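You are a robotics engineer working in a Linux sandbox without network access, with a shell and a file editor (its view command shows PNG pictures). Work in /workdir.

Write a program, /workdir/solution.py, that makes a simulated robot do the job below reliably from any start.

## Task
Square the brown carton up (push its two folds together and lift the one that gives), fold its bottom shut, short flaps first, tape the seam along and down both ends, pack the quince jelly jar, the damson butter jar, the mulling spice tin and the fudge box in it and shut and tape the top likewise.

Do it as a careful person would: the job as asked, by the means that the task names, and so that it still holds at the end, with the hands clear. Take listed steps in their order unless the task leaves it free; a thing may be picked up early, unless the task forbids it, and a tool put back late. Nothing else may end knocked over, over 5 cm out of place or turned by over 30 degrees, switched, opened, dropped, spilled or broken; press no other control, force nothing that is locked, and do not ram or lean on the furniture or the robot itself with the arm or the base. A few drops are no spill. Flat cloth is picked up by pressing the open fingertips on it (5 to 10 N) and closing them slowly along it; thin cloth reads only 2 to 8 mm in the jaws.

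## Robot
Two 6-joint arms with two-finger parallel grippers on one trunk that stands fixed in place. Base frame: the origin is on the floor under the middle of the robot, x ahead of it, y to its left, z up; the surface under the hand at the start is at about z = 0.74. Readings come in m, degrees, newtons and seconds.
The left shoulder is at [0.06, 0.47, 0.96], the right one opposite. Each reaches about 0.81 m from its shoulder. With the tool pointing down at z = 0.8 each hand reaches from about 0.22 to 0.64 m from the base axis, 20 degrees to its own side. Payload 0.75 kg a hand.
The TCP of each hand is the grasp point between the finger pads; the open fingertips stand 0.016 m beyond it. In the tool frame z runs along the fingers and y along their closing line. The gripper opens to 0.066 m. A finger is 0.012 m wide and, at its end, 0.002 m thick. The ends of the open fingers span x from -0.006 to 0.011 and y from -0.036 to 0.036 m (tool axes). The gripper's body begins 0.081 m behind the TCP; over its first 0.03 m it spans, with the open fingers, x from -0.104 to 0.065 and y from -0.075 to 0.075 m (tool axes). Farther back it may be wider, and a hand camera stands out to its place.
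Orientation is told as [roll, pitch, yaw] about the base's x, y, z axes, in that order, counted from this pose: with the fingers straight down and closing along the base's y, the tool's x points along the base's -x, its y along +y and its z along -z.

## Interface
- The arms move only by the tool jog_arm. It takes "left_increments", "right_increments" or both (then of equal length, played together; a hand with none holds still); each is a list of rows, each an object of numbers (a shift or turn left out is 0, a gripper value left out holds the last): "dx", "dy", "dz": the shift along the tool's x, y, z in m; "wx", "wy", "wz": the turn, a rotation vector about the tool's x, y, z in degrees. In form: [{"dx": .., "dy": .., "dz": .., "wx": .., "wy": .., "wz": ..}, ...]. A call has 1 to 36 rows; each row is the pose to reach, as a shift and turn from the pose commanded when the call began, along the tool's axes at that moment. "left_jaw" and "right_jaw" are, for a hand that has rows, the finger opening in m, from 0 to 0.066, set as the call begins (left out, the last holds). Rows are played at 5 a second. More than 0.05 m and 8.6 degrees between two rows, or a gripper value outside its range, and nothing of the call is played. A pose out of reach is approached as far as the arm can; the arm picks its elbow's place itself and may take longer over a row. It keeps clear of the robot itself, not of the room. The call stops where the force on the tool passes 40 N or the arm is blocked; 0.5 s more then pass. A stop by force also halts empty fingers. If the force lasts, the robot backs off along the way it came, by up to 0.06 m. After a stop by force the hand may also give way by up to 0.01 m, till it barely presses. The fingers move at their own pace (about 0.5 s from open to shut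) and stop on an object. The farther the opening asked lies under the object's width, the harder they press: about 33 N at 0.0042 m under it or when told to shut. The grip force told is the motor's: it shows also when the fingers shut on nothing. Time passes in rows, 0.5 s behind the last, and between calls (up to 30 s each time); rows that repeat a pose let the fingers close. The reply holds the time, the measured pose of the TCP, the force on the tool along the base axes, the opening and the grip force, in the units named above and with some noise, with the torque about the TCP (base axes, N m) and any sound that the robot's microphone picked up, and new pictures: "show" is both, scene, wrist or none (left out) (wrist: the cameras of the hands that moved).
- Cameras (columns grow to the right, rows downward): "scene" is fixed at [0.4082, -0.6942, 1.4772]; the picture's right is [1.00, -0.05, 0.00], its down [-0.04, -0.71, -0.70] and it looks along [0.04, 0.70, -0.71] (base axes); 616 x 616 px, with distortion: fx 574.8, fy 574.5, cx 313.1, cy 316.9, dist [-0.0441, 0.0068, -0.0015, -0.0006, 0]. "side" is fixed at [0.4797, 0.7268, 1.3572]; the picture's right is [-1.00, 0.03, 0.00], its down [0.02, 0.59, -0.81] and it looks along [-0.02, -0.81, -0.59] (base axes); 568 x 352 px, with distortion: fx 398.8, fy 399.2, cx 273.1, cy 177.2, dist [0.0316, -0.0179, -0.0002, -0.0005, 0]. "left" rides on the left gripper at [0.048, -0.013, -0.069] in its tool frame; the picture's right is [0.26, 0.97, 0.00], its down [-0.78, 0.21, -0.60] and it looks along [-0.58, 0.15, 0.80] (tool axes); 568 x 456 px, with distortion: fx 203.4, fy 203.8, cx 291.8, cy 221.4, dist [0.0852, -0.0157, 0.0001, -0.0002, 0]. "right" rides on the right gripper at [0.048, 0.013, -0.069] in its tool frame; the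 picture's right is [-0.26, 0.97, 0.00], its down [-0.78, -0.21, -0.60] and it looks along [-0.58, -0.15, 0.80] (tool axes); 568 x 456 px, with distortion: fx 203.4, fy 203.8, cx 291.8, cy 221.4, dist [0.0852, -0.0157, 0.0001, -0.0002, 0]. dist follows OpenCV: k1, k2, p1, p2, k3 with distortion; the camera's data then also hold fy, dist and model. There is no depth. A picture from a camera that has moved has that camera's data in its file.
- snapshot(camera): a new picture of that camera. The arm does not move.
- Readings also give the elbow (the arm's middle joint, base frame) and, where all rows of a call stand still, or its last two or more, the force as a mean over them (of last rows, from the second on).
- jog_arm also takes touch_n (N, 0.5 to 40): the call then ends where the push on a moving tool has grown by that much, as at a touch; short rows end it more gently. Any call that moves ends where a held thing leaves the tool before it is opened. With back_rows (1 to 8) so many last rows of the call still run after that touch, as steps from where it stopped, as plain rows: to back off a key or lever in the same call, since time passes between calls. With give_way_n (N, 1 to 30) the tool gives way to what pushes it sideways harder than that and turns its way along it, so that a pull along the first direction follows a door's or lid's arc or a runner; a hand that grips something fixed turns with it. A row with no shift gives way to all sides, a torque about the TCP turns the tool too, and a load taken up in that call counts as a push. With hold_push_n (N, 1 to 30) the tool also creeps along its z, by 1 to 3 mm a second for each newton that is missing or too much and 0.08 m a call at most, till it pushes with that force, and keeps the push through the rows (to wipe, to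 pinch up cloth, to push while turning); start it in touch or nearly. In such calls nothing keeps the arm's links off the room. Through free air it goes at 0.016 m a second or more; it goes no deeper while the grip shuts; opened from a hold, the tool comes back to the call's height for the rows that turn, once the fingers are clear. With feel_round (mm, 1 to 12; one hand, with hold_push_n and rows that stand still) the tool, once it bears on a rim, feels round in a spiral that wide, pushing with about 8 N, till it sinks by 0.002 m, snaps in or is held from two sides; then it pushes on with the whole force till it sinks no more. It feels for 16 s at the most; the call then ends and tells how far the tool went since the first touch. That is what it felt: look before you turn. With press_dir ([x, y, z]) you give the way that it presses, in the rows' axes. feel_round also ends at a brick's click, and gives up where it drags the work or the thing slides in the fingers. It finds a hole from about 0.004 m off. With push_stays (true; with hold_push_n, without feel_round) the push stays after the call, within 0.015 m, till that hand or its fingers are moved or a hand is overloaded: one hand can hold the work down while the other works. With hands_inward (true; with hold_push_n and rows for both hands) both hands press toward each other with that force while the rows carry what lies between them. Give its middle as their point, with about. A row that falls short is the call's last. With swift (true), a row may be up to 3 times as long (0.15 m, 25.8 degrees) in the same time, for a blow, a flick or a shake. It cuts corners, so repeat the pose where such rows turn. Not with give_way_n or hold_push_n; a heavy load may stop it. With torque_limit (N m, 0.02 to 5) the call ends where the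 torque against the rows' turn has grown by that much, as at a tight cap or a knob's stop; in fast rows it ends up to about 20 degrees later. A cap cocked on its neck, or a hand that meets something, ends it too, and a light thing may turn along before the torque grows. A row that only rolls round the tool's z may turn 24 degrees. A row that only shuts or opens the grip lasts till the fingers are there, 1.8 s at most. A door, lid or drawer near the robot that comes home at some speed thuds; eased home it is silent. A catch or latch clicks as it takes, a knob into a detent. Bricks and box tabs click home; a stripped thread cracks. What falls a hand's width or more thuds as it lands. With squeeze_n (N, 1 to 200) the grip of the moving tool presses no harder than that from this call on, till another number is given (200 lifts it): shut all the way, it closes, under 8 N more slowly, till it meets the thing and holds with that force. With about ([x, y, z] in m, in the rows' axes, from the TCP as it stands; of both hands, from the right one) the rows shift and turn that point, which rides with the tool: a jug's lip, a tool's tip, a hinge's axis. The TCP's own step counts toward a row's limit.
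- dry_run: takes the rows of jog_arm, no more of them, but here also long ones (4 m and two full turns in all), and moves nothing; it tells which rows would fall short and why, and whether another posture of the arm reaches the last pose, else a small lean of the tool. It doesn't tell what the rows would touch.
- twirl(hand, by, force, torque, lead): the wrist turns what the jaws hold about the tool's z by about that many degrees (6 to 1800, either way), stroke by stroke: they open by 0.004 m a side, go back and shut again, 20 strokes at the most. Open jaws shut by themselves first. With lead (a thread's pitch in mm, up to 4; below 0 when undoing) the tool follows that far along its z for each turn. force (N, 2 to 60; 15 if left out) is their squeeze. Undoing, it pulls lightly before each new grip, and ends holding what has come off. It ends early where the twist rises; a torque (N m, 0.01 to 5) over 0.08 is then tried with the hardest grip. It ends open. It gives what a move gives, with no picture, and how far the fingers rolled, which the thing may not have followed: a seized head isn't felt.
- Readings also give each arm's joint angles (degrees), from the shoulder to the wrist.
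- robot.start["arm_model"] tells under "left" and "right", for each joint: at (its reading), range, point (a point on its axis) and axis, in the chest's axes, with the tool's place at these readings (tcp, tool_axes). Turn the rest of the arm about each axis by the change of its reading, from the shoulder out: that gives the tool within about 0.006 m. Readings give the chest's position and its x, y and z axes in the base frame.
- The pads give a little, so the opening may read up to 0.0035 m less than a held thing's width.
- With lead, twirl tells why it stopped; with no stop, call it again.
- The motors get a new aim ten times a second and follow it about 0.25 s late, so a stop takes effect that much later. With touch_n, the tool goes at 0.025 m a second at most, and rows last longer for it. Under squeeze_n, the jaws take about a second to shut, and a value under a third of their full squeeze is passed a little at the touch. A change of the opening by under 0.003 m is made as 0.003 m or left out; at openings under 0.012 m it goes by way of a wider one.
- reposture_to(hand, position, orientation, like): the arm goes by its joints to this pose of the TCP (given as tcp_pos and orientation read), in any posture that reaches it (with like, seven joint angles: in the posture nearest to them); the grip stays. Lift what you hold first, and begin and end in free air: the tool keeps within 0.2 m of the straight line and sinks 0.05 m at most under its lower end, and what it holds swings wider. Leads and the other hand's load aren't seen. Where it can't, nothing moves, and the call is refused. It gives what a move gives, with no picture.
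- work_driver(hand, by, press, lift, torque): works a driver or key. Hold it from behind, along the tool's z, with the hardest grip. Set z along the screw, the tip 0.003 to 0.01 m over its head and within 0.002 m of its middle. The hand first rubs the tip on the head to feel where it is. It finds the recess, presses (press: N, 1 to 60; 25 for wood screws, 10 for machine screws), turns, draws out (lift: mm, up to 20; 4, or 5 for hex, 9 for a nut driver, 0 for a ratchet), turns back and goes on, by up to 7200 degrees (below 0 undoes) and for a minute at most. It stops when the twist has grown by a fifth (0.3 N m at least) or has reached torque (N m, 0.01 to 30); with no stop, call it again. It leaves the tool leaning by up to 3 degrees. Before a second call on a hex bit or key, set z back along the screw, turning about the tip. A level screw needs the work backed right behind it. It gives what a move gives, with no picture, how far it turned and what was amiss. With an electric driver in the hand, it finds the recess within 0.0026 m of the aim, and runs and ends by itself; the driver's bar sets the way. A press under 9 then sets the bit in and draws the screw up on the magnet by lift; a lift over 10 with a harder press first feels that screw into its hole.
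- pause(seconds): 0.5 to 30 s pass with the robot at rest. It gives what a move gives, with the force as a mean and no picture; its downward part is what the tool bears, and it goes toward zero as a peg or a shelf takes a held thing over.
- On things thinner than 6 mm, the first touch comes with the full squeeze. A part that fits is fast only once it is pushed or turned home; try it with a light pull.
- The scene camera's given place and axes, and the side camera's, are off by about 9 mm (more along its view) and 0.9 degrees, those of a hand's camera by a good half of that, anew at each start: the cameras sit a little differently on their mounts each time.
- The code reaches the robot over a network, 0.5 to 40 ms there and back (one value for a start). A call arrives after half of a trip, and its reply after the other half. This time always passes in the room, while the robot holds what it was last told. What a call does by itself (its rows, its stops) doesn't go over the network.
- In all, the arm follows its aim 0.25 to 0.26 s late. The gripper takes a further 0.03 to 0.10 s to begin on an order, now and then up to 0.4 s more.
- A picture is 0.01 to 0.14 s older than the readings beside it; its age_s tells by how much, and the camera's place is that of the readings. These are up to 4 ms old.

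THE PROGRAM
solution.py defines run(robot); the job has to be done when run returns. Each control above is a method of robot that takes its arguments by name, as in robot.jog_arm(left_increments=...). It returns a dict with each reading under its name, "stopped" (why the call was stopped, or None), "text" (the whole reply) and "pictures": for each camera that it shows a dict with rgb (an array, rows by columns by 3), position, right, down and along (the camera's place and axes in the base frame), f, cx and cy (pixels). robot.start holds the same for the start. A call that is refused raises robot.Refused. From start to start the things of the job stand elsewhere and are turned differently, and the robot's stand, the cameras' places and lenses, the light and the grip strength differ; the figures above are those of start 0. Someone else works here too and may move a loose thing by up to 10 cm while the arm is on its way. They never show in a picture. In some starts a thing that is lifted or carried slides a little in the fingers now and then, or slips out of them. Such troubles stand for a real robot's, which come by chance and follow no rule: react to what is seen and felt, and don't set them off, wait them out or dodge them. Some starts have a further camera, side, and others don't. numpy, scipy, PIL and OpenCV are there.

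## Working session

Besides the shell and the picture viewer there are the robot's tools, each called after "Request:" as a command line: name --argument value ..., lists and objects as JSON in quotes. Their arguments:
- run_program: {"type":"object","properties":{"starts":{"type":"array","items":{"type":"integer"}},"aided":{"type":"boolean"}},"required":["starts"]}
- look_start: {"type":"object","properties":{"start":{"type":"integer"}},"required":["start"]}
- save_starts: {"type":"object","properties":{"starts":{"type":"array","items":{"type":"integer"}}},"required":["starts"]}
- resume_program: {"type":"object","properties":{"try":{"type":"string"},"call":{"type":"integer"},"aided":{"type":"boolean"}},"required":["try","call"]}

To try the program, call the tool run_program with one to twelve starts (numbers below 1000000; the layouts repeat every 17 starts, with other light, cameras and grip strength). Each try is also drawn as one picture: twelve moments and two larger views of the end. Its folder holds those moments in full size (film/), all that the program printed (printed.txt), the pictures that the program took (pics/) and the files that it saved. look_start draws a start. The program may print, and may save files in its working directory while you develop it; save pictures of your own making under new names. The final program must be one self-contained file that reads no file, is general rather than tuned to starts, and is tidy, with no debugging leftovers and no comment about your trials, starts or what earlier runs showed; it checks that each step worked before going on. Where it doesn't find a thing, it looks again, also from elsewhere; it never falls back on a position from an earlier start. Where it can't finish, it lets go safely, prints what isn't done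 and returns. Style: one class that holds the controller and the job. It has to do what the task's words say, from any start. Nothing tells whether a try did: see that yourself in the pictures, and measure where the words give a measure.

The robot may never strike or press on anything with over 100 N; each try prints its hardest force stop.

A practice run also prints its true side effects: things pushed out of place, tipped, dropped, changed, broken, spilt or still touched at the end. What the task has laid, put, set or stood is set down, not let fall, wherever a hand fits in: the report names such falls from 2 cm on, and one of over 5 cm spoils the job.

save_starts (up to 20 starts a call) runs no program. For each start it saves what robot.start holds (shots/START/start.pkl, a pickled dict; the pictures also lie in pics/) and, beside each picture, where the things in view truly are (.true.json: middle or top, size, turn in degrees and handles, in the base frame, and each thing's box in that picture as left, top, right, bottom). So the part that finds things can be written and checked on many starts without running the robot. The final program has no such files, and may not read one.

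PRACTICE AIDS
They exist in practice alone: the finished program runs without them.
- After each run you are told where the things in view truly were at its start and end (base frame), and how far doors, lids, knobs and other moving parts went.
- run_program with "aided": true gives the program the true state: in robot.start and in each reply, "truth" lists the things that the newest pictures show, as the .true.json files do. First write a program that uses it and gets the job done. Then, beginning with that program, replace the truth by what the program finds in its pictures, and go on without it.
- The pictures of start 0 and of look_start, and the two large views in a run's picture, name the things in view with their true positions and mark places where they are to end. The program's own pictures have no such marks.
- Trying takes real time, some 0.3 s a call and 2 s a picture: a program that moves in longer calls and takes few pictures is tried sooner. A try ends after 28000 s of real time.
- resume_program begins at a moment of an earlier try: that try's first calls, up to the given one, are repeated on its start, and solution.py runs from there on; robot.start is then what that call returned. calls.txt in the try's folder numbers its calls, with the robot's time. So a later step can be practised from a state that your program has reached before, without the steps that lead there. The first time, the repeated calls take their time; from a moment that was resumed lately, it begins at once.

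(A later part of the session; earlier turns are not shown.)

```bash
cd /workdir/src; cat c_sight.py d_job.py
```

```text
    def init_sight(self):
        self.goods, self.gun, self.flaps, self.skew = {}, None, np.zeros(4), 0.0

    # ---------------------------------------------------------------- places on the carton

    def flat(self, along, across, height):
        """A point by the lying carton: along its tube and to the left of the panel that lies on the table."""
        return vec(*self.centre, 0) + rot_z(self.turn) @ vec(along, across, height)

    def at(self, a, b, h):
        return vec(*self.centre, self.rim) + rot_z(self.turn) @ vec(a, b, h)

    def on_flap(self, side, angle, radius, along=0.0):
        """A point on the outside of a flap that is folded in by the angle."""
        hinge, drop = (0.108, 0.004) if side in (FAR, NEAR) else (0.0735, 0.0)
        return self.at(*rot_z(90 * side) @ vec(hinge - radius * sin(angle) + 0.002 * cos(angle), along,
                                               radius * cos(angle) + 0.002 * sin(angle) - drop))

    def lookout(self, hand):
        """A pose clear of the work from which the hand's camera sees the standing carton."""
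        side = 1 if hand == 'left' else -1
        axes = aim(-55 * side, 42)
        return vec(*self.centre, self.rim) - 0.27 * axes[:, 2], axes

    # ---------------------------------------------------------------- the job

    def retry(self, action, *hands, tries=3):
        """Runs an action; after trouble the hands let go and rise, and it begins again."""
        for _ in range(tries - 1):
            try:
                return action()
            except RuntimeError as trouble:
                print('again, as', trouble)
                for hand in hands:
                    self.release(hand, OPEN, squeeze_n=200)
                self.move(**{hand: raised(self.pose(hand), 0.08) for hand in hands})
        return action()

    def survey(self):
        self.move(left=(vec(0.34, 0.14, 1.04), aim(0, 14)), right=(vec(0.34, -0.4, 1.04), aim(0, 14)), swing=True)
        for hand in HANDS:
            self.repose(hand, self.goal[hand])
        self.find_flat_carton()
        self.move(left=(self.flat(-0.04, 0.3, 1.02), aim(0, 20)), right=(self.flat(-0.02, -0.38, 1.02), aim(0, 20)))
        self.find_goods()
        self.find_gun()
        ahead = self.centre[0]
        self.bottom_place = vec(max(0.36, ahead - 0.085), -0.108), -22
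        self.turning_place = vec(max(0.335, ahead - 0.1), -0.14), 0
        self.top_place = vec(max(0.385, ahead - 0.08), -0.13), -33

    def room_to_goods(self):
        return min((place - self.centre) @ rot_z(self.turn)[:2, 1] for place, _ in self.goods.values()) - 0.113

    def centre_carton(self):
        """Drags the flat carton to where both hands have room beside it."""
        least = 0.14 + 0.263 - (self.centre - self.gun[0][:2]) @ rot_z(self.turn)[:2, 1]
        most = self.room_to_goods() - 0.2
        way = vec(np.clip(0.42 - self.centre[0], -0.05, 0.025),
                  np.clip(-0.14 - self.centre[1], least, most) if least < most else (least + most) / 2, 0)
        if np.linalg.norm(way) < 0.015:
            return
        point, axes = self.flat(0, -0.075, TABLE + 0.012), aim(self.turn + 90, 15)
        self.move(right=(point + vec(0, 0, 0.08), axes), right_jaw=OPEN, swing=True)
        self.move(right=(point + vec(0, 0, 0.014), axes))
        self.feel({'right': vec(0, 0, -0.004)}, 10)
        self.move(right=[raised(self.goal['right'], -0.003),
                         (self.goal['right'][0] + way * (1.1 + 0.008 / np.linalg.norm(way)) - vec(0, 0, 0.003), axes)], step=0.01)
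        self.move(right=(self.goal['right'][0] + vec(0, -0.1, 0.2), axes))
        self.see_lying_carton()

    def square_up(self):
        self.centre_carton()
        for heights in ((0.0015, 0.001), (0.0003, 0.002), (0.003, 0.0), (0.001, -0.001), (0.002, 0.003)):
            if self.push_folds(*heights):
                self.raise_walls()
            self.move(left=raised(self.goal['left'], 0.1), right=raised(self.goal['right'], 0.1))
            self.move(left=(self.flat(-0.06, 0.15, 1.04), aim(self.turn - 60, 30)), swing=True,
                      right=(self.flat(-0.1, -0.22, 1.04), aim(self.turn + 50, 30)))
            self.see_lying_carton()
            if self.opening > 40:
                return
        raise RuntimeError('the carton does not open')

    def push_folds(self, left_height, right_height):
        """Pokes both folds at the height of their creases and lifts the right one; tells whether it gave."""
        _, inward, up = rot_z(self.turn).T
        left_axes, right_axes = aim(self.turn - 85, 35, -90), aim(self.turn + 90, 29)

        def beside(height):
            return {'left': (self.flat(-0.025, 0.126, TABLE + height), left_axes),
                    'right': (self.flat(-0.025, -0.131 - 2 * HALF_WIDE * cos(self.opening), TABLE + height + 0.005), right_axes)}

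        self.move(**beside(0.08), left_jaw=0.0, right_jaw=0.0, swing=True)
        self.see_lying_carton(close=True)
        self.move(**beside(0.016))
        if not self.feel({hand: -0.004 * up for hand in HANDS}, 14):
            raise RuntimeError('the table is not where it was seen')
        left, right = (self.pose(hand)[0] for hand in HANDS)
        right = right + right_height * up + max(0, 2 * HALF_WIDE * sin(self.opening) - 0.01) * up
        self.move(left=(left + left_height * up, left_axes), right=(right, right_axes))
        self.move(left=(left + left_height * up - 0.018 * inward, left_axes), right=(right + 0.012 * inward, right_axes), step=0.01)
        for _ in range(12):
            self.move(right=(self.goal['right'][0] + 0.006 * inward, right_axes))
            press = -self.lag('right') @ inward
            slid = (self.pose('right')[0] - right) @ inward > 0.03 + press
            if slid or press > (0.022 if self.opening < 8 else 0.005) or np.linalg.norm(self.reading['right_wrist_force']) > 30:
                break
        if slid:
            self.move(right=(self.goal['right'][0] - 0.03 * inward, right_axes))
            return False
        if self.opening >= 8:
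            return True
        start, span = self.goal['right'][0], np.linalg.norm(self.pose('left')[0] - self.pose('right')[0])
        arc = [(start + 0.35 * (sin(angle) * up + (1 - cos(angle)) * inward), right_axes) for angle in sweep(0, 12, 1)]
        self.move(right=arc)
        if np.linalg.norm(self.pose('left')[0] - self.pose('right')[0]) < span - 0.007:
            return True
        self.move(right=arc[::-2] + [(start - 0.04 * inward, right_axes)])
        self.move(left=(left + 0.005 * up, left_axes))
        return False

    def raise_walls(self):
        """Swings the right fold over the left hand's fingertips, bending the creases past square."""
        turn, (_, inward, up) = self.turn, rot_z(self.turn).T
        stop, fold = self.goal['left'][0], self.pose('right')[0] - 0.006 * self.pose('right')[1][:, 0]
        start = np.degrees(np.arcsin((fold[2] - self.pose('left')[0][2]) / (2 * HALF_WIDE)))
        hinge = fold + 0.152 * (cos(start) * inward - sin(start) * up)
        away = np.clip(0.225 - self.room_to_goods(), 0, 0.06)

        def shift(angle):
            return -away * np.clip((angle - 70) / 12, 0, 1) * inward

        def right_pose(angle):
            axes = aim(turn + 90, np.interp(angle, (30, 70), (29, 22)))
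            radius = np.interp(angle, (30, 50, 90), (0.144, 0.147, 0.147))
            return hinge + shift(angle) + radius * (sin(angle) * up - cos(angle) * inward) + 0.006 * axes[:, 0], axes

        def left_pose(angle):
            height = np.interp(angle, (30, 70, 86, 102), (0, 0.003, 0.01, 0.028))
            out = np.interp(angle, (30, 60, 86, 102, 126), (0, 0.004, 0.004, 0.013, 0.026))
            return (stop + shift(angle) + height * up + out * inward,
                    aim(turn - 85, np.interp(angle, (78, 102), (35, 62)), np.interp(angle, (70, 86), (-90, 0))))

        for angles in (sweep(start, 70, 4)[1:], sweep(70, 86, 1.05)[1:], sweep(86, 116, 3.5)[1:]):
            self.move(right=[right_pose(angle) for angle in angles], left=[left_pose(angle) for angle in angles])
        for angle in (122, 127, 131, 135, 139):
            self.move(right=right_pose(angle), left=left_pose(angle))
            if self.lag('right') @ inward < -0.007:
                break
        angles = sweep(angle - 10, 60)
        back = [(right_pose(angle)[0] + shift(90) - shift(angle), right_pose(90)[1]) for angle in angles]
        self.move(right=back + [(back[-1][0] - 0.04 * inward, back[-1][1])], left=[left_pose(max(angle, 110)) for angle in angles])

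    def stand_up(self):
        """Pinches the upper wall, stands the tube bottom up and shears it square."""
        def roof(along, tilt, height=0.0):
            return (self.flat(along, -2 * HALF_WIDE * cos(self.opening) + 0.01,
                              TABLE + 0.005 + 2 * HALF_WIDE * sin(self.opening) + height), aim(self.turn, tilt, -90))

        self.move(right=roof(-0.15, 50, 0.1), right_jaw=OPEN, swing=True)
        self.see_lying_carton(close=True)
        self.move(right=roof(-0.145, 56, 0.012))
        self.move(right=[roof(-0.1, 60, 0.012), roof(-0.06, 70, 0.012), roof(-0.033, 85, 0.008)], step=0.016)
        self.take('right', 'carton', 0.001, 0.008)
        self.move(right=raised(self.goal['right'], 0.98 - self.goal['right'][0][2]))
        pitched = self.turn + 90
        self.centre, self.turn = self.bottom_place
        self.rim = RIM_UPSIDE_DOWN

        def hanging(azimuth, height):
            return self.at(0, 0, height) + rot_z(azimuth) @ vec(0, -HALF_WIDE, 0), aim(azimuth, 0)

        self.move(right=[(vec(0.45, -0.17, 0.99), aim(pitched, 0)), hanging(pitched + 25, 0.05), hanging(180 + self.turn, 0.028)],
                  left=[(self.at(-0.2, 0.14, 0.15), aim(self.turn - 15, 35)), (self.at(-0.22, -0.01, 0.13), aim(self.turn, 50))],
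                  swing=True)
        self.move(right=hanging(180 + self.turn, -0.003), step=0.006, squeeze_n=6)
        self.feel({'right': vec(0, 0, -0.005)}, 10)
        self.move(right=raised(self.pose('right'), -0.004), squeeze_n=200)
        self.see_standing_carton()
        axes = aim(self.turn, 50)
        self.centre = self.at(HALF_WIDE * sin(self.skew), 0, 0)[:2]
        self.move(left=[(self.at(-0.2, -0.035, 0.07), axes), (self.at(-0.19, -0.035, 0.015), axes),
                        (self.at(-0.15, -0.035, 0.015), axes)], left_jaw=0.0)
        self.move(left=(self.at(-0.092, -0.035, 0.015), axes), step=0.012)
        self.move(left=(self.at(-0.135, -0.035, 0.015), axes), step=0.006)
        self.move(left=[(self.at(-0.16, -0.035, 0.015), axes), (self.at(-0.19, -0.02, 0.08), axes)], left_jaw=0.04)
        self.release('right', 0.05)
        axes = aim(180 + self.turn, 0)
        self.move(right=[(self.at(0, 0.07, 0.04), lean(self.turn + 90, 8, axes)),
                         (self.at(0, 0.06, 0.1), lean(self.turn + 90, 18, axes)),
                         (self.at(0.02, 0, 0.14), lean(self.turn + 90, 15, aim(self.turn + 130, 0)))])

    def shut_flaps(self):
        self.see_standing_carton()
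        self.fold_short_flaps()
        self.twist_left_flap()
        self.fold_right_flap()
        self.hold_seam()

    def fold_short_flaps(self):
        """Folds both at once, so that the carton stays put, and leaves the right hand's open fingers on them."""
        right_axes, left_axes = aim(self.turn, 0, -90), aim(self.turn, 50)

        def far(angle):
            point = self.on_flap(FAR, angle, np.interp(angle, (50, 103), (0.06, FLAP)), -0.018)
            return point - rot_z(self.turn) @ vec(0.035, 0, 0), right_axes

        def near(angle):
            return self.on_flap(NEAR, angle, 0.045, 0.004), left_axes

        self.move(right=(self.at(0.088, -0.018, 0.11), lean(self.turn + 90, 5, right_axes)), right_jaw=OPEN,
                  left=(self.at(-0.16, 0, 0.08), left_axes), left_jaw=0.04, swing=True)
        self.move(right=far(-15), left=near(-20))
        angles = sweep(-5, 103)
        self.move(right=[far(angle) for angle in angles] + [(self.at(-0.002, -0.018, -0.028), right_axes)],
                  left=[near(angle) for angle in angles])
        self.move(left=(self.at(-0.17, 0, 0.06), left_axes))

    def pinch(self, angle, back=0.0, height=0.0):
        """The left hand's pose on the near end of the left flap."""
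        return (self.on_flap(LEFT, angle, 0.054, 0.086 + back) + vec(0, 0, height),
                from_rotvec(rot_z(self.turn)[:, 0] * angle) @ aim(self.turn, 80))

    def twist_left_flap(self):
        """Turns it by a pinch, which does not push the carton away, till it keeps the short flaps down."""
        start = self.flaps[LEFT]
        self.move(left=self.pinch(start, 0.085, 0.01), left_jaw=0.05, swing=True)
        self.see_standing_carton(close=True)
        start = self.flaps[LEFT]
        self.move(left=[self.pinch(start, 0.06), self.pinch(start)])
        self.take('left', 'left flap', 0.001, 0.008)
        self.move(left=[self.pinch(angle, 0, -0.005) for angle in sweep(start, 72, 6)])

    def fold_right_flap(self):
        """Pushes it over against the left hand's pinch, and then holds it near the far end."""
        axes = aim(self.turn + 90, 55)

        def push(angle):
            if angle < -30:
                return self.at(-0.04, -np.interp(angle, (-60, -30), (0.17, 0.105)), np.interp(angle, (-60, -30), (0.0, 0.03))), axes
            return self.on_flap(RIGHT, angle, np.interp(angle, (-30, 30, 90), (0.05, 0.056, 0.046)), -0.04), axes

        start = max(self.flaps[RIGHT] - 30, -60)
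        self.move(right=(self.at(0.0, -0.035, 0.11), lean(self.turn + 90, 15, aim(self.turn, 0, -90))))
        self.move(right=[(self.at(-0.02, -0.15, 0.11), aim(self.turn + 90, 35)),
                         (push(start)[0] + rot_z(self.turn) @ vec(0, -0.02, 0), axes)])
        self.see_standing_carton(close=True)
        self.move(right=[push(angle) for angle in sweep(start, 95)])
        self.move(right=[(self.at(0.045, -0.032, -0.004), axes), (self.at(0.045, -0.032, -0.012), axes)], right_jaw=0.03)

    def hold_seam(self):
        """Presses both long flaps down with the left hand's open fingers, one on each."""
        axes = aim(self.turn, 50)

        def push(angle):
            finger = self.on_flap(LEFT, angle, np.interp(angle, (50, 90), (0.055, 0.04)), 0.02)
            return finger - rot_z(self.turn) @ vec(0, 0.034, 0), axes

        self.held['left'] = None
        self.move(left=self.pinch(55), left_jaw=0.014, hold=1)
        self.move(left=[self.pinch(45, 0.07), self.pinch(30, 0.09, 0.05)])
        self.move(left=(self.at(-0.13, 0.03, 0.11), axes), left_jaw=OPEN, swing=True)
        self.see_standing_carton(close=True)
        start = self.flaps[LEFT] - 15
        self.move(left=[raised(push(start), 0.04)] + [push(angle) for angle in sweep(start, 90)]
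                  + [(self.at(-0.02, 0, -0.035), axes)], step=0.02)
        self.move(right=(self.at(0.05, -0.07, 0.07), self.goal['right'][1]))
        self.move(right=self.lookout('right'), swing=True)
        self.see_standing_carton(close=True)

    # ---------------------------------------------------------------- taping

    def gun_grip(self, droop, height=0.0):
        """The right hand's pose on the gun at its resting place, the handle lifted so that the head droops."""
        middle, yaw = self.gun
        head = vec(0.15, 0, -0.025)
        point = middle + rot_z(yaw) @ (head + rot_y(droop) @ (GUN_GRIP - head))
        return point + vec(0, 0, height - TCP_TO_TIP), aim(yaw, 0, 180)

    def gun_pose(self, a, h, tilt, b=0.0):
        """The right hand's pose for the roller's middle at a, b, h, the handle tilted toward the near end."""
        offset, tilt_error, side_error = self.gun_error
        gun = rot_z(self.turn) @ rot_x(-side_error) @ rot_y(tilt_error - tilt) @ np.array([[0, 1, 0], [0, 0, -1], [-1, 0, 0]])
        axes = gun @ rot_y(-GUN_DROOP) @ TOOL_DOWN @ rot_z(180)
        return self.at(*(vec(a, b, h) - offset)) + gun @ (GUN_GRIP - GUN_ROLLER) + TCP_TO_TIP * axes[:, 2], axes

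    def suit_gun_to_wrist(self):
        """The wrist has a dead sector; there the jaws turn the gun by a few degrees as they shut."""
        middle, yaw = self.gun
        grip = middle + rot_z(yaw) @ GUN_GRIP
        toward = np.degrees(np.arctan2(grip[1] - SHOULDER['right'][1], grip[0] - SHOULDER['right'][0]))
        if abs(yaw - toward) < 10:
            yaw = toward + (10 if yaw - toward > -3 else -10)
        self.gun = grip - rot_z(yaw) @ GUN_GRIP, yaw

    def take_gun(self):
        self.suit_gun_to_wrist()
        self.move(right=self.gun_grip(0, 0.16), right_jaw=OPEN, swing=True)
        self.find_gun()
        self.suit_gun_to_wrist()
        self.move(right=self.gun_grip(0, 0.07), swing=True)
        self.move(right=[self.gun_grip(0, 0.04), self.gun_grip(0)], step=0.018)
        self.take('right', 'tape gun', 0.015, 0.035, hold=4, squeeze_n=10)
        self.move(right=[self.gun_grip(droop) for droop in sweep(4, GUN_DROOP, 4)])
        self.grip('right', 0.0, squeeze_n=200)
        self.move(right=self.gun_grip(GUN_DROOP, 0.07))
        self.gun_error = vec(0, -0.01, -0.02), 0.0, 0.0

    def put_gun_back(self):
        self.move(right=self.gun_grip(GUN_DROOP, 0.09), swing=True)
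        self.move(right=[self.gun_grip(GUN_DROOP, 0.02)] + [self.gun_grip(droop) for droop in sweep(GUN_DROOP, 0, 5)],
                  step=0.02)
        self.release('right', OPEN)
        self.move(right=self.gun_grip(0, 0.18))
        self.find_gun()

    def fetch_gun(self):
        self.retry(self.take_gun, 'right')
        self.move(right=[self.gun_pose(0.13, 0.06, 14, -0.14), self.gun_pose(0.143, 0.045, 14)], swing=True)
        for _ in range(2):
            self.see_roller(0.143, 0.045, 14)
            self.move(right=self.gun_pose(0.143, 0.045, 14))

    def lay_tape(self):
        """One stroke up the far wall, along the seam and down the near wall, where the blade cuts it."""
        gun = self.gun_pose
        self.move(right=gun(0.143, -0.055, 14), step=0.02)
        self.move(right=gun(0.097, -0.055, 14), step=0.01)
        self.move(right=[gun(0.097, -0.005, 12), gun(0.1, 0.012, 10), gun(0.095, 0.014, 10), gun(0.085, 0, 10),
                         gun(0.05, -0.004, 10)], step=0.008)
        self.see_roller(0.05, 0.015, 10, pressed=True)
        axes = aim(self.turn - 70, 55)
        self.move(left=(self.at(-0.04, 0, 0.05), aim(self.turn, 50)))
        self.move(left=[(self.at(-0.08, 0.07, 0.06), aim(self.turn - 30, 30)), (self.at(0, 0.06, 0.04), axes)], swing=True)
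        self.move(left=[(self.at(0, 0.052, 0.004), axes), (self.at(-0.003, 0.063, -0.028), axes)], left_jaw=0.04, step=0.018)
        self.move(right=[gun(0.02, -0.004, 14), gun(-0.02, -0.004, 22), gun(-0.07, -0.004, 34), gun(-0.12, -0.002, 46)],
                  step=0.012)
        self.move(right=[gun(-0.15, 0.0, 54)], step=0.008)
        self.move(right=[gun(-0.148, -0.02, 60)], step=0.008)
        self.move(right=[gun(-0.115, -0.03, 60)], step=0.008)
        self.move(right=[gun(-0.112, -0.065, 60)], step=0.008)
        self.move(right=gun(-0.112, -0.065, 45))
        self.move(right=gun(-0.114, -0.06, 30))
        self.move(right=gun(-0.16, -0.04, 35), step=0.012)
        self.move(right=[gun(-0.16, 0.07, 35), gun(-0.02, 0.08, 15, -0.17)],
                  left=[raised(self.goal['left'], 0.09), self.lookout('left')])
        self.see_tape()

    # ---------------------------------------------------------------- turning over and packing

    def clamp(self, hand, gap, h, pitch, spin, roll=0.0):
        """The pose of a hand at a long wall, `gap` off it, rolled about the line between the hands."""
        side = 1 if hand == 'left' else -1
        axes = from_rotvec(rot_z(self.turn)[:, 1] * roll) @ aim(self.turn - 90 * side, 90 - pitch, spin)
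        return self.at(0, side * (0.0785 + gap), h), axes

    def both(self, poses_of):
        return {hand: poses_of(hand) for hand in HANDS}

    def squeeze(self, lag):
        across = rot_z(self.turn)[:, 1]
        for _ in range(8):
            self.move(left=(self.goal['left'][0] - 0.005 * across, self.goal['left'][1]),
                      right=(self.goal['right'][0] + 0.005 * across, self.goal['right'][1]))
            if (self.lag('left') - self.lag('right')) @ across > lag:
                return (self.goal['left'][0] - self.goal['right'][0]) @ across / 2 - 0.0785
        raise RuntimeError('the carton is not between the hands')

    def turn_over(self):
        self.move(right=self.lookout('right'), swing=True)
        self.see_standing_carton()
        h = -WALL + 0.032
        self.move(**self.both(lambda hand: self.clamp(hand, 0.05, 0.04, 45, 180)), left_jaw=OPEN, right_jaw=OPEN, swing=True)
        self.see_standing_carton(close=True)
        self.move(**self.both(lambda hand: [self.clamp(hand, 0.03, h, 45, 180), self.clamp(hand, 0.008, h, 45, 180)]))
        gap = self.squeeze(0.022)
        first, poses = (self.centre, self.turn), {hand: [] for hand in HANDS}
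        top, low = 0.95 - self.rim, RIM_UPRIGHT - 0.007 - self.rim
        stages = [(0.5 * part, 0, 45 - 15 * part, h + (top - h) * part ** 0.7) for part in np.linspace(0, 1, 9)[1:]] \
            + [(0.5 + 0.5 * part, 180 * part, 30 - 60 * part, top) for part in np.linspace(0, 1, 34)[1:]] \
            + [(1, 180, -30 - 15 * part, top + (low - top) * part) for part in np.linspace(0, 1, 7)[1:]]
        for part, roll, pitch, height in stages:
            self.centre, self.turn = (start + (end - start) * part for start, end in zip(first, self.turning_place))
            for hand in HANDS:
                poses[hand].append(self.clamp(hand, gap - 0.008 * (1 - abs(pitch) / 45), height, pitch, 180, ROLL_SIGN * roll))
        for k in range(0, 47, 3):
            self.move(**{hand: poses[hand][k:k + 3] for hand in HANDS})
        self.rim = RIM_UPRIGHT
        self.move(**self.both(lambda hand: raised(self.goal[hand], -0.032)), step=0.008)
        self.move(**self.both(lambda hand: [self.clamp(hand, 0.035, -0.03, 45, 0), self.clamp(hand, 0.07, 0.12, 55, 0)]))

    def spread_flaps(self):
        """Bends both long flaps outward at once, to make room for the hand."""
        self.see_standing_carton()

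        def inside(hand, angle, height=0.0):
            side = 1 if hand == 'left' else -1
            axes = lean(self.turn - 90 * side, np.interp(angle, (0, 60), (24, 4)), aim(self.turn + SPREAD_SPIN[hand], 0))
            inner_finger = self.on_flap(LEFT if side > 0 else RIGHT, -angle, 0.052) + vec(0, 0, height)
            outward = axes[:, 1] * np.sign(axes[:, 1] @ rot_z(self.turn)[:, 1] * side)
            return inner_finger + outward * np.interp(angle, (0, 60), (0.033, 0.033)), axes

        self.move(**self.both(lambda hand: inside(hand, -15, 0.06)), left_jaw=OPEN, right_jaw=OPEN, swing=True)
        self.move(**self.both(lambda hand: [inside(hand, -15)] + [inside(hand, angle) for angle in sweep(0, 112, 8)]))
        self.move(**self.both(lambda hand: [inside(hand, 80), inside(hand, 50, 0.02), inside(hand, 40, 0.09)]))
        self.move(**self.both(self.lookout), swing=True)
        self.see_standing_carton()

    def grasp_pose(self, name, azimuth, tilt, height=0.0):
        return vec(*self.goods[name][0], BOARD + GOODS[name][1] - GRIP_DEPTH[name] + height), aim(azimuth, tilt)

    def pick(self, name, tilt):
        azimuth = self.choose_azimuth(name, tilt)
        self.move(left=self.grasp_pose(name, azimuth, tilt, 0.13), left_jaw=OPEN, swing=True)
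        self.find_goods()
        self.move(left=self.grasp_pose(name, azimuth, tilt, 0.06))
        self.find_goods()
        self.move(left=[self.grasp_pose(name, azimuth, tilt, 0.04), self.grasp_pose(name, azimuth, tilt)], step=0.015)
        self.take('left', name, 0.04, 0.06, hold=4, squeeze_n=10 if name == 'fudge box' else 200)
        self.move(left=self.grasp_pose(name, azimuth, tilt, 0.2 - GOODS[name][1]))

    def choose_azimuth(self, name, tilt):
        place, yaw = self.goods[name]
        toward = np.degrees(np.arctan2(*(place - SHOULDER['left'][:2])[::-1]))
        others = [other[0] - place for key, other in self.goods.items() if key != name]
        if name == 'fudge box':
            options = [yaw - 90, yaw + 90]
        elif others:
            nearest = min(others, key=np.linalg.norm)
            options = np.degrees(np.arctan2(nearest[1], nearest[0])) + np.arange(45, 360, 90)
        else:
            options = [toward]
        return min(options, key=lambda azimuth: abs((azimuth - toward + 180) % 360 - 180))

    def bring_carton_near(self):
        """Pushes the carton to the left with the right hand, into the left arm's reach."""
        reach = np.sqrt(0.595 ** 2 - (self.centre[0] - SHOULDER['left'][0]) ** 2)
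        way = SHOULDER['left'][1] - reach - self.centre[1]
        self.move(right=self.clamp('right', 0.13, 0.03, 35, 0), right_jaw=OPEN, swing=True)
        self.move(right=[self.clamp('right', 0.09, -0.06, 27, 0), self.clamp('right', 0.01, -0.06, 27, 0)])
        self.turn = 0
        self.move(right=self.clamp('right', -way, -0.06, 27, 0), step=0.012)
        self.centre = self.centre + vec(0, way)
        self.move(right=[self.clamp('right', 0.09, -0.06, 27, 0), self.clamp('right', 0.14, 0.05, 35, 0)])
        self.move(right=self.lookout('right'), swing=True)

    def place(self, name, a, b, azimuth, tilt, tip=0.0):
        def pose(a, b, lift):
            axes = lean(self.turn, tip * np.clip((0.14 - lift) / 0.05, 0, 1), aim(self.turn + azimuth, tilt))
            height = FLOOR - self.rim + GOODS[name][1] - GRIP_DEPTH[name] + 0.026 * sin(tip) + lift
            return self.at(a, b, height), lean(self.turn - 90, np.interp(lift, (0.02, 0.1), (0, 10)), axes)

        self.move(left=pose(0, 0.14, 0.165), swing=True)
        self.see_standing_carton()
        self.move(left=[pose(a * 0.3, 0.06, 0.145), pose(a * 0.6, b * 0.4 + 0.01, 0.105), pose(a, b, 0.05)], step=0.02)
        self.move(left=pose(a, b, 0.004), step=0.012)
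        self.release('left', 0.063)
        self.move(left=[pose(a, b, 0.05), pose(a * 0.6, b * 0.4 + 0.01, 0.105), pose(a * 0.3, 0.06, 0.145), pose(0, 0.14, 0.165)])
        self.see_standing_carton()
        del self.goods[name]

    def pack_fudge(self):
        self.pick('fudge box', 11)
        self.bring_carton_near()
        self.place('fudge box', 0.055, -0.018, -90, 11, 22)

    def pack_tin(self):
        self.pick('spice tin', 15)
        self.place('spice tin', -0.005, -0.035, -90, 15)

    def pack_quince(self):
        self.pick('quince jar', 3)
        self.place('quince jar', -0.005, 0.032, -90, 3)

    def pack_damson(self):
        self.pick('damson jar', 10)
        self.place('damson jar', -0.066, 0.0, -180, 10)

    def slide_to_top_place(self):
        def pose(hand, gap, h, pitch=27):
            point, axes = self.clamp(hand, gap, h, pitch, 25 if hand == 'right' else 0)
            return point, rot_z(-0.6 * self.turn) @ axes

        self.move(**self.both(lambda hand: pose(hand, 0.13, 0.04, 35)), left_jaw=0.0, right_jaw=0.0, swing=True)
        self.move(**self.both(lambda hand: [pose(hand, 0.09, -0.055), pose(hand, 0.008, -0.055)]))
        gap = self.squeeze(0.012)
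        first, poses = (self.centre, self.turn), {hand: [] for hand in HANDS}
        for part in np.linspace(0, 1, 15):
            self.centre, self.turn = (start + (end - start) * part for start, end in zip(first, self.top_place))
            for hand in HANDS:
                poses[hand].append(pose(hand, gap, -0.055))
        self.move(**poses)
        self.move(**self.both(lambda hand: [pose(hand, 0.07, -0.055), pose(hand, 0.1, 0.0), pose(hand, 0.09, 0.1, 40)]))
        self.move(**self.both(self.lookout), swing=True)

    def finish(self):
        self.move(right=self.lookout('right'), swing=True)
        self.see_tape()

    def steps(self):
        taping = [('fetch the tape gun', self.fetch_gun), ('lay the tape', self.lay_tape), ('put the gun back', self.put_gun_back)]
        return [('find the things', self.survey), ('square the carton up', self.square_up),
                ('stand it bottom up', self.stand_up), ('fold the bottom shut', self.shut_flaps), *taping,
                ('turn it over', self.turn_over),
                ('spread the top flaps', self.spread_flaps), ('pack the fudge box', self.pack_fudge),
                ('pack the tin', self.pack_tin), ('pack the quince jar', self.pack_quince),
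                ('pack the damson jar', self.pack_damson), ('slide the carton', self.slide_to_top_place),
                ('fold the top shut', self.shut_flaps), *taping, ('finish', self.finish)]


ROLL_SIGN = -1
SPREAD_SPIN = {'left': 0, 'right': 0}
GRIP_DEPTH = {'fudge box': 0.014, 'spice tin': 0.014, 'quince jar': 0.018, 'damson jar': 0.018}
```

```bash
cd /workdir/src; cat w_dev.py x_flip.py build.sh fake2.py; cat ../dev/lg.sh
```

```text
# ======================================================================== development wrapper
import glob, os, pickle, time, traceback


def rpy_of(axes):
    return Rotation.from_matrix(axes @ TOOL_DOWN).as_euler('xyz', degrees=True)


def true_standing(T):
    c = T['brown carton']; A = (c['yaw'] + 90) % 180 - 90; P = {'front': np.array(c['centre'][:2])}
    for k in ('left', 'right', 'back'):
        for n, f in ((k + ' wall', 'centre'), (k + ' bottom flap', 'pivot'), (k + ' top flap', 'pivot')):
            if n in T: P[k] = np.array(T[n][f][:2]); break
    if 'back' in P: m = (P['front'] + P['back']) / 2
    elif 'left' in P and 'right' in P: m = (P['left'] + P['right']) / 2
    else: m = np.array(T['inside']['top'][:2])
    d = rot_z(-A)[:2, :2] @ (P['front'] - m); skew = np.degrees(np.arctan(d[0] / d[1]))
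    flaps = {}
    for n, t in T.items():
        if 'flap' in n and t['pivot'][2] > c['centre'][2]:
            d = rot_z(-A)[:2, :2] @ (np.array(t['pivot'][:2]) - m)
            flaps[(FAR if d[0] > 0 else NEAR) if n.split()[0] in ('left', 'right') else (LEFT if d[1] > 0 else RIGHT)] = t['now']
    return m, A, skew, flaps


def true_opening(T):
    return T['left wall']['now'] if 'left wall' in T else T['right wall']['now'] if 'right wall' in T else 180 - T['back wall']['now'] if 'back wall' in T else np.nan


def true_roller(T, centre, turn, rim):
    t = T.get('red tape gun')
    if not t or 'handles' not in t: return None
    M = rot_z(turn); d = M.T @ (vec(*t['handles'][0]) - vec(*t['centre'])); c = M.T @ (vec(*t['centre']) - vec(*centre, rim))
    lam = np.degrees(np.arctan2(-d[0], d[2]) - np.arctan2(.0165, .093)); side = t['tilt'] - 90
    z = -.1415 * cos(lam) - .05 * sin(lam)
    return c + vec(.1415 * sin(lam) - .05 * cos(lam), -z * sin(side), z * cos(side)), lam, side


TRUE_NAME = {'fudge box': 'fudge box', 'spice tin': 'mulling spice tin', 'quince jar': 'quince jelly jar', 'damson jar': 'damson butter jar'}


class Logged(CartonPacker):
    KEEP = ('robot', 'out', 'log', 'reading', 'began', 'looks', 'T')

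    def __init__(self, robot):
        self.n = 0; self.out = open('out.txt', 'w'); self.log = []; self.looks = []; self.began = time.time(); self.T = {}; self.first = 0
        self.note_truth(robot.start)
        super().__init__(robot)
        if robot.start['time'] > 0:
            key = self.key(robot.start)
            best = (1e9,)
            for f in sorted(glob.glob('/workdir/runs/*/states.pkl'))[::-1]:
                for k, v in pickle.load(open(f, 'rb')).items():
                    d = np.abs(np.subtract(k, key)); d = max(d[0] * 0.002, d[1:].max())
                    if d < best[0]: best = (d, f, v)
            if best[0] > 0.006: raise SystemExit('no state for ' + str(key))
            self.__dict__.update(best[2]); self.say('resumed', best[:2], self.first)

    @staticmethod
    def key(r): return (round(r['time'], 1), *r['left_tcp_pos'], *r['right_tcp_pos'])

    def say(self, *a): print(*a, file=self.out, flush=True)

    def note_truth(self, reply):
        if 'truth' in reply: self.T = {t['name'].replace('brown carton ', ''): t for t in reply['truth']}

    def truth_text(self):
        T, o = self.T, ''
        if 'brown carton' in T:
            c = T['brown carton']
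            if 60 < c['tilt'] < 120:
                try:
                    m, A, sk, fl = true_standing(T)
                    o += f"S({m[0]*1000:.0f},{m[1]*1000:.0f},{c['centre'][2]*1000:.0f}) A{A:.0f} t{c['tilt']} sk{sk:.0f} " + ' '.join('FLNR'[k] + f'{v:.0f}' for k, v in sorted(fl.items()))
                except Exception: o += 'S?'
            else: o += f"C({c['centre'][0]*1000:.0f},{c['centre'][1]*1000:.0f},{c['centre'][2]*1000:.0f}) y{c['yaw']:.0f} t{c['tilt']} th{true_opening(T):.0f}"
        return o

    def call(self, control, **arguments):
        reply = super().call(control, **arguments); self.n += 1; self.note_truth(reply)
        self.log.append(dict(n=self.n, control=control, L={k: v for k, v in reply.items() if k != 'pictures'}))
        if control == 'jog_arm': self.pending = [h for h in HANDS if h + '_increments' in arguments]
        return reply

    def move(self, *a, **k):
        import sys
        f = sys._getframe(1)
        while f.f_code.co_name in ('move', 'grip', 'feel', 'take', 'release', 'after_stop'): f = f.f_back
        n = len(self.sounds)
        try: super().move(*a, **k)
        finally:
            L = self.reading; s = f"[{self.n}] {f.f_code.co_name}:{f.f_lineno} t={L['time']} {self.truth_text()}"
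            for h in HANDS:
                if k.get(h) is not None: s += f" |{h[0]} e={np.round(self.lag(h)*1000).astype(int)} F={np.round(L[h+'_wrist_force']).astype(int)} w={L[h+'_grip_width']*1000:.0f}"
            if self.sounds[n:]: s += ' HEARD ' + ','.join(self.sounds[n:])
            if L.get('stopped'): s += ' STOP ' + L['stopped'][:90]
            self.say(s + self.extra())
            self.log[-1]['goal'] = dict(self.goal); self.log[-1]['at'] = (f.f_code.co_name, f.f_lineno)

    def extra(self):
        s = ''
        if getattr(self, 'gun_error', None) is not None and self.T.get('red tape gun', {}).get('tilt', 0) > 65:
            r = true_roller(self.T, self.centre, self.turn, self.rim)
            if r: s += f" roller{np.round(r[0]*1000).astype(int)} l{r[1]:.0f} s{r[2]}"
        elif self.T.get('red tape gun', {}).get('tilt', 0) > 1: t = self.T['red tape gun']; s += f" G{t['centre']} y{t['yaw']} t{t['tilt']}"
        for k, n in TRUE_NAME.items():
            t = self.T.get(n)
            if t and (t['foot_top_z'][0] > .7495 or t['tilt'] > 1): s += f" {k[:3]}{np.round(np.array(t['centre'])*1000).astype(int)}t{t['tilt']}"
        return s

    def work(self):
        S = {}; steps = self.steps()
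        try:
            for i in range(self.first, min(len(steps), LAST + 1)):
                self.first = i
                if self.n:
                    S[self.key(self.reading)] = pickle.loads(pickle.dumps({k: v for k, v in self.__dict__.items() if k not in self.KEEP}))
                    pickle.dump(S, open('states.pkl', 'wb'))
                self.say(f'=== {i} {steps[i][0]} call={self.n} t={self.reading["time"]} W={time.time()-self.began:.0f}')
                steps[i][1]()
            self.say('=== END', self.reading['time'])
        except Exception:
            self.say('=== FAILED', traceback.format_exc()[-900:])
            if 'Fake' in str(self.robot): raise
            for c in self.robot.start['pictures']: self.call('snapshot', camera=c)
        finally:
            pickle.dump(self.log, open('log.pkl', 'wb')); pickle.dump(self.looks, open('looks.pkl', 'wb'))


class Aided(Logged):
    """Perception by the true state; takes the pictures for later work on the eyes."""

    def shoot(self, tag, *cams):
        import sys
        f = sys._getframe(2); T = {}; pics = {}
        for c in cams:
            if c == 'side' and not self.has_side: continue
            r = self.call('snapshot', camera=c); T.update(self.T)
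            p = r['pictures'][c]; pics[c] = {k: v for k, v in p.items() if k != 'rgb'}
            if 'rgb' in p: pics[c]['sum'] = int(p['rgb'].sum())
        self.T = T
        self.looks.append(dict(tag=tag, at=(f.f_code.co_name, f.f_lineno), step=self.first, n=self.n, T=T, pics=pics, L={k: v for k, v in self.reading.items() if k not in ('pictures', 'truth')},
                               goal=dict(self.goal), sense=dict(self.sense), belief={k: pickle.loads(pickle.dumps(getattr(self, k, None))) for k in ('centre', 'turn', 'rim', 'opening', 'flaps', 'skew', 'goods', 'gun')}))
        return T

    def init_sight(self):
        super().init_sight(); self.has_side = 'side' in self.robot.start['pictures']; self.packed = set()

    def find_flat_carton(self): self.see_lying_carton()

    def see_lying_carton(self, close=False):
        T = self.shoot('lying', 'left', 'right', 'side', 'scene'); c = T['brown carton']
        self.centre, self.turn, self.opening = np.array(c['centre'][:2]), c['yaw'] + 90, true_opening(T)

    def see_standing_carton(self, close=False):
        T = self.shoot('standing', 'left', 'right', 'side', 'scene')
        self.centre, self.turn, self.skew, flaps = true_standing(T)
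        for k, v in flaps.items(): self.flaps[k] = v
        self.say('   see', self.truth_text(), self.inside_text())

    def inside_text(self):
        s = ''
        for k, n in TRUE_NAME.items():
            t = self.T.get(n)
            if t:
                d = rot_z(-self.turn) @ (vec(*t['centre']) - vec(*self.centre, FLOOR))
                if abs(d[0]) < .12 and abs(d[1]) < .08: s += f" {k[:3]}{np.round(d*1000).astype(int)}t{t['tilt']}"
        return s

    def find_goods(self):
        T = self.shoot('goods', 'left', 'scene')
        for k, n in TRUE_NAME.items():
            if n in T and (k in self.goods or self.first == 0): self.goods[k] = (np.array(T[n]['centre'][:2]), T[n]['yaw'])

    def find_gun(self):
        T = self.shoot('gun', 'right', 'scene')
        if 'red tape gun' in T: t = T['red tape gun']; self.gun = (np.array(t['centre']), t['yaw']); self.say('   gun', t['centre'], t['yaw'], t['tilt'])

    def see_roller(self, a, h, tilt, pressed=False):
        T = self.shoot('roller', 'left', 'right', 'side', 'scene'); r = true_roller(T, self.centre, self.turn, self.rim)
        if r is None or 'Fake' in str(self.robot): return
        off, dl, ds = self.gun_error
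        if pressed: self.gun_error = off + vec(0, r[0][1], 0), dl, ds + r[2]
        else: self.gun_error = off + r[0] - vec(a, 0, h), dl + r[1] - tilt, ds + r[2]
        self.say('   gun_error', np.round(self.gun_error[0] * 1000), np.round(self.gun_error[1:]))

    def see_tape(self): self.shoot('tape', 'left', 'right', 'side', 'scene')


LAST = 99


def run(robot):
    Aided(robot).work()


class Exp(Aided):
    def steps(self):
        s = super().steps(); return s[:4] + [('exp', self.exp)]

    def exp(self):
        self.move(left=raised(self.pose('left'), 0.08))
        self.move(left=self.lookout('left'), swing=True)
        if 'Fake' in str(self.robot): self.centre, self.turn = vec(.426, -.122), -20
        for pitch, spin, jaw, lag, h in ((45, 180, OPEN, .022, -.06), (25, 180, OPEN, .022, -.04), (25, 180, 0.0, .022, -.04)):
            self.say('--', pitch, spin, jaw)
            self.move(**self.both(lambda hand: self.clamp(hand, 0.05, 0.04, 45, spin)), left_jaw=jaw, right_jaw=jaw, swing=True)
            self.see_standing_carton()
            self.move(**self.both(lambda hand: [self.clamp(hand, 0.04, h, pitch, spin), self.clamp(hand, 0.008, h, pitch, spin)]))
            gap = self.squeeze(lag)
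            self.move(**self.both(lambda hand: self.clamp(hand, gap, h + .04, pitch, spin)), step=0.02)
            for _ in range(3): self.move(**self.both(lambda hand: self.goal[hand]))
            self.see_tape()
            self.move(**self.both(lambda hand: self.clamp(hand, gap, h + .005, pitch, spin)), step=0.02)
            self.move(**self.both(lambda hand: self.clamp(hand, 0.05, h + .02, pitch, spin)))


def run(robot):
    Exp(robot).work()
#!/bin/bash
cd /workdir/src; cat a_math.py b_motion.py c_sight.py d_job.py ${W:-w_dev.py} > /workdir/solution.py
[ -n "$LAST" ] && sed -i "s/^LAST = .*/LAST = $LAST/" /workdir/solution.py
python3 -m py_compile /workdir/solution.py
"offline reach and clearance check of solution.py with an ideal robot"
import sys,os,json,pickle,importlib.util,numpy as np
sys.path.insert(0,'/workdir/dev'); import geo
from scipy.spatial import cKDTree
sp=importlib.util.spec_from_file_location('sol','/workdir/solution.py'); S=importlib.util.module_from_spec(sp); sp.loader.exec_module(S)
from scipy.spatial.transform import Rotation as Rot
np.set_printoptions(precision=3,suppress=True,linewidth=200)
GUN={0:(.543,-.572,-13),1:(.472,-.578,21),4:(.427,-.459,17)}
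try: GUN.update({int(k):v for k,v in json.load(open('/workdir/src/guns.json')).items()})
except FileNotFoundError: pass
class Fake:
    def __init__(s,k):
        s.start=pickle.load(open(f'/workdir/shots/{k}/start.pkl','rb'))
    def snapshot(s,camera): return {'pictures':{camera:{}}}
class Job(getattr(S,"Exp",S.Aided)):
    def setup(s,k):
        s.k=k; s.warn={}; T={}
        for c in ('scene','side','left','right'):
            try:
                for t in json.load(open(f'/workdir/shots/{k}/pics/000_{c}.true.json'))['things']: T[t['name']]=t
            except FileNotFoundError: pass
        s.T0=T; s.w={h:.066 for h in S.HANDS}; s.t=0; s.cx=T['brown carton']['centre'][0]; s.opened=False
    def flag(s,what,v):
        f=sys._getframe(1)
        while f.f_code.co_name in ('move','grip','feel','commands','flag','plan','<dictcomp>'): f=f.f_back
        key=(s.first,f.f_code.co_name,f.f_lineno,what); s.warn[key]=min(s.warn.get(key,1e9),round(v))
    def pose(s,h):
        if not hasattr(s,'goal'): return s.read_pose(h)
        return (s.goal[h][0]+[0,.012,0],s.goal[h][1]) if h=='right' and s.first==1 and s.goal[h][0][2]>.8 else s.goal[h]
    def lag(s,h): return np.zeros(3)
    def width(s,h): return {2:.003,3:.003,14:.003,4:.022,15:.022}.get(s.first,.052)
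    def feel(s,steps,tries):
        n=1
        s.move(**{h:(s.goal[h][0]+(2 if s.first==1 else 4)*d,s.goal[h][1]) for h,d in steps.items()}); s.t+=2.5; return True
    def squeeze(s,lag): s.t+=3; return -.01
    def call(s,control,**a):
        s.n+=1; s.log.append({})
        if control=='jog_arm':
            for h in S.HANDS:
                if h+'_jaw' in a: s.w[h]=a[h+'_jaw']
                if h+'_increments' in a:
                    r=np.array([[0]*6]+[list(x.values()) for x in a[h+'_increments']]); n=len(r)-1
                    assert np.linalg.norm(np.diff(r[:,:3],axis=0),axis=1).max()<.05,'row too long '+str(np.linalg.norm(np.diff(r[:,:3],axis=0),axis=1))+str(s.joints[h])
                    R=Rot.from_rotvec(r[:,3:],degrees=True); assert np.degrees((R[:-1].inv()*R[1:]).magnitude()).max()<8.6,'row turns too far'
            s.t+=n*.2+.55
        if control=='reposture_to': s.t+=2.5
        s.reading['time']=round(s.t,1); return {}
    def reach(s,h,pose,near):
        q=S.inverse(h,pose,near)
        if q is None:
            import lib0
            raise RuntimeError(f'{h} {pose[0]} z{pose[1][:,2]} q={lib0.ik(h,pose[0]-.016*pose[1][:,2],pose[1],near)}')
        return q
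    def commands(s,h,path):
        r=super().commands(h,path); Q=np.array([s.joints[h]]+[c[1] for c in r]); s.cur=getattr(s,'cur',{}); s.cur[h]=path
        if s.first:
            m=np.abs(np.diff(Q,axis=0)).max()
            if m>15: s.flag(h+' fast joint',-m)
        m=np.minimum(Q-S.JOINT_RANGE[:,0],S.JOINT_RANGE[:,1]-Q)
        if m.min()<6: s.flag(h+f' limit q{m.min(0).argmin()+1}',m.min())
        if Q[:,2].min()<24: s.flag(h+' stretched',Q[:,2].min())
        if np.abs(Q[:,4]).min()<12: s.flag(h+' wrist straight',np.abs(Q[:,4]).min())
        G=geo.hand(s.w[h])-[0,0,.016]; body=G[G[:,2]<-.05]
        for p,R in path:
            P=p+body@R.T
            d=P[:,2].min()-.74
            if d<.015: s.flag(h+' table',d*1000)
            d=np.hypot(np.maximum(P[:,0]-.18,0),np.maximum(P[:,2]-.833,0)).min()
            if d<.02: s.flag(h+' platform',d*1000)
            m=(np.abs(P[:,1]-s.T0['brown carton']['centre'][1]-.05)<.28)&(P[:,2]<1.05)
            d=((s.cx+.17-P[m,0])*.906+(P[m,2]-.74)*.42).min() if m.any() else 1
            if d<.02: s.flag(h+' leaflet',d*1000)
            P=p+G@R.T
            for n,(c,y) in s.goods.items():
                if s.first>=9 and n==list(S.GOODS)[s.first-9 if s.first<13 else 0]: continue
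                d=np.hypot(np.maximum(np.linalg.norm(P[:,:2]-c,axis=1)-(.036 if n[0]=='f' else .027),0),np.maximum(P[:,2]-.748-S.GOODS[n][1],0)).min()
                if d<.012: s.flag(h+' '+n,d*1000)
        return r
    def move(s,*a,**k):
        s.cur={}; old=dict(s.goal); S.CartonPacker.move(s,*a,**k)
        n=max(len(v) for v in s.cur.values()); P={h:s.cur.get(h,[old[h]]*n) for h in S.HANDS}
        for i in range(n):
            C=[P[h][i][0]+(geo.hand(s.w[h])-[0,0,.016])@P[h][i][1].T for h in S.HANDS]
            d=cKDTree(C[0]).query(C[1])[0].min()
            if d<.03: s.flag('hands',d*1000)
    def see_lying_carton(s,close=False):
        who=sys._getframe(1).f_code.co_name
        if s.first==0: s.centre,s.turn=np.array(s.T0['brown carton']['centre'][:2]),0
        if who=='centre_carton': s.centre=s.centre+sys._getframe(1).f_locals['way'][:2]
        if who=='square_up': s.opened=True
        s.opening=48 if s.opened else 2
    def see_standing_carton(s,close=False):
        if s.first==8: s.flaps=np.array([0,-60,0,-60.])
        if s.first in (3,14) and sys._getframe(1).f_code.co_name=='hold_seam': s.flaps[1]=30
    def find_goods(s):
        if s.first==0: s.goods={k:(np.array(s.T0[n]['centre'][:2]),s.T0[n]['yaw']) for k,n in S.TRUE_NAME.items()}
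    def find_gun(s):
        c=s.T0['brown carton']['centre']; g=GUN.get(s.k,(c[0]+.06,max(c[1]-.43,-.62),5)); s.gun=(np.array([g[0],g[1],.769]),g[2])
    def see_roller(s,*a,**k): pass
    def see_tape(s): pass
os.makedirs('/tmp/fk',exist_ok=True); os.chdir('/tmp/fk'); W={}
for k in map(int,sys.argv[1:] or range(17)):
    j=Job(Fake(k)); j.setup(k)
    try: j.work(); print(k,'ok',round(j.t),end='; ')
    except Exception as e:
        import traceback; tb=[f for f in traceback.extract_tb(e.__traceback__) if f.name not in ('move','commands','reach','work','swinging_path','<module>','call')]
        print(k,'FAIL step',j.first,e,[(f.name,f.lineno) for f in tb])
    for key,v in j.warn.items(): W.setdefault(key,[]).append((k,v))
print()
for key in sorted(W):
    v=W[key]; print(*key,':',' '.join(f'{a}:{b}' for a,b in v) if len(v)<6 else f'{len(v)} layouts, worst {min(v,key=lambda x:x[1])}')
#!/bin/bash
# lg.sh run-glob step [pattern]: the log from that step on
for d in /workdir/runs/$1; do echo "# $(basename $d)"; sed -n "/^=== $2 /,\$p" $d/out.txt | grep -E "${3:-.}" | grep -v -E '^ +(\^|~|self\.|File|try|steps|paths|return|raise)' | sed -E 's/ S\(/(/; s/fold_//; s/_flaps//; s/ t=[0-9.]+//; s/\[ +/[/g; s/  +/ /g; s/-0 /0 /g' | cut -c1-${W:-190}; done
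```

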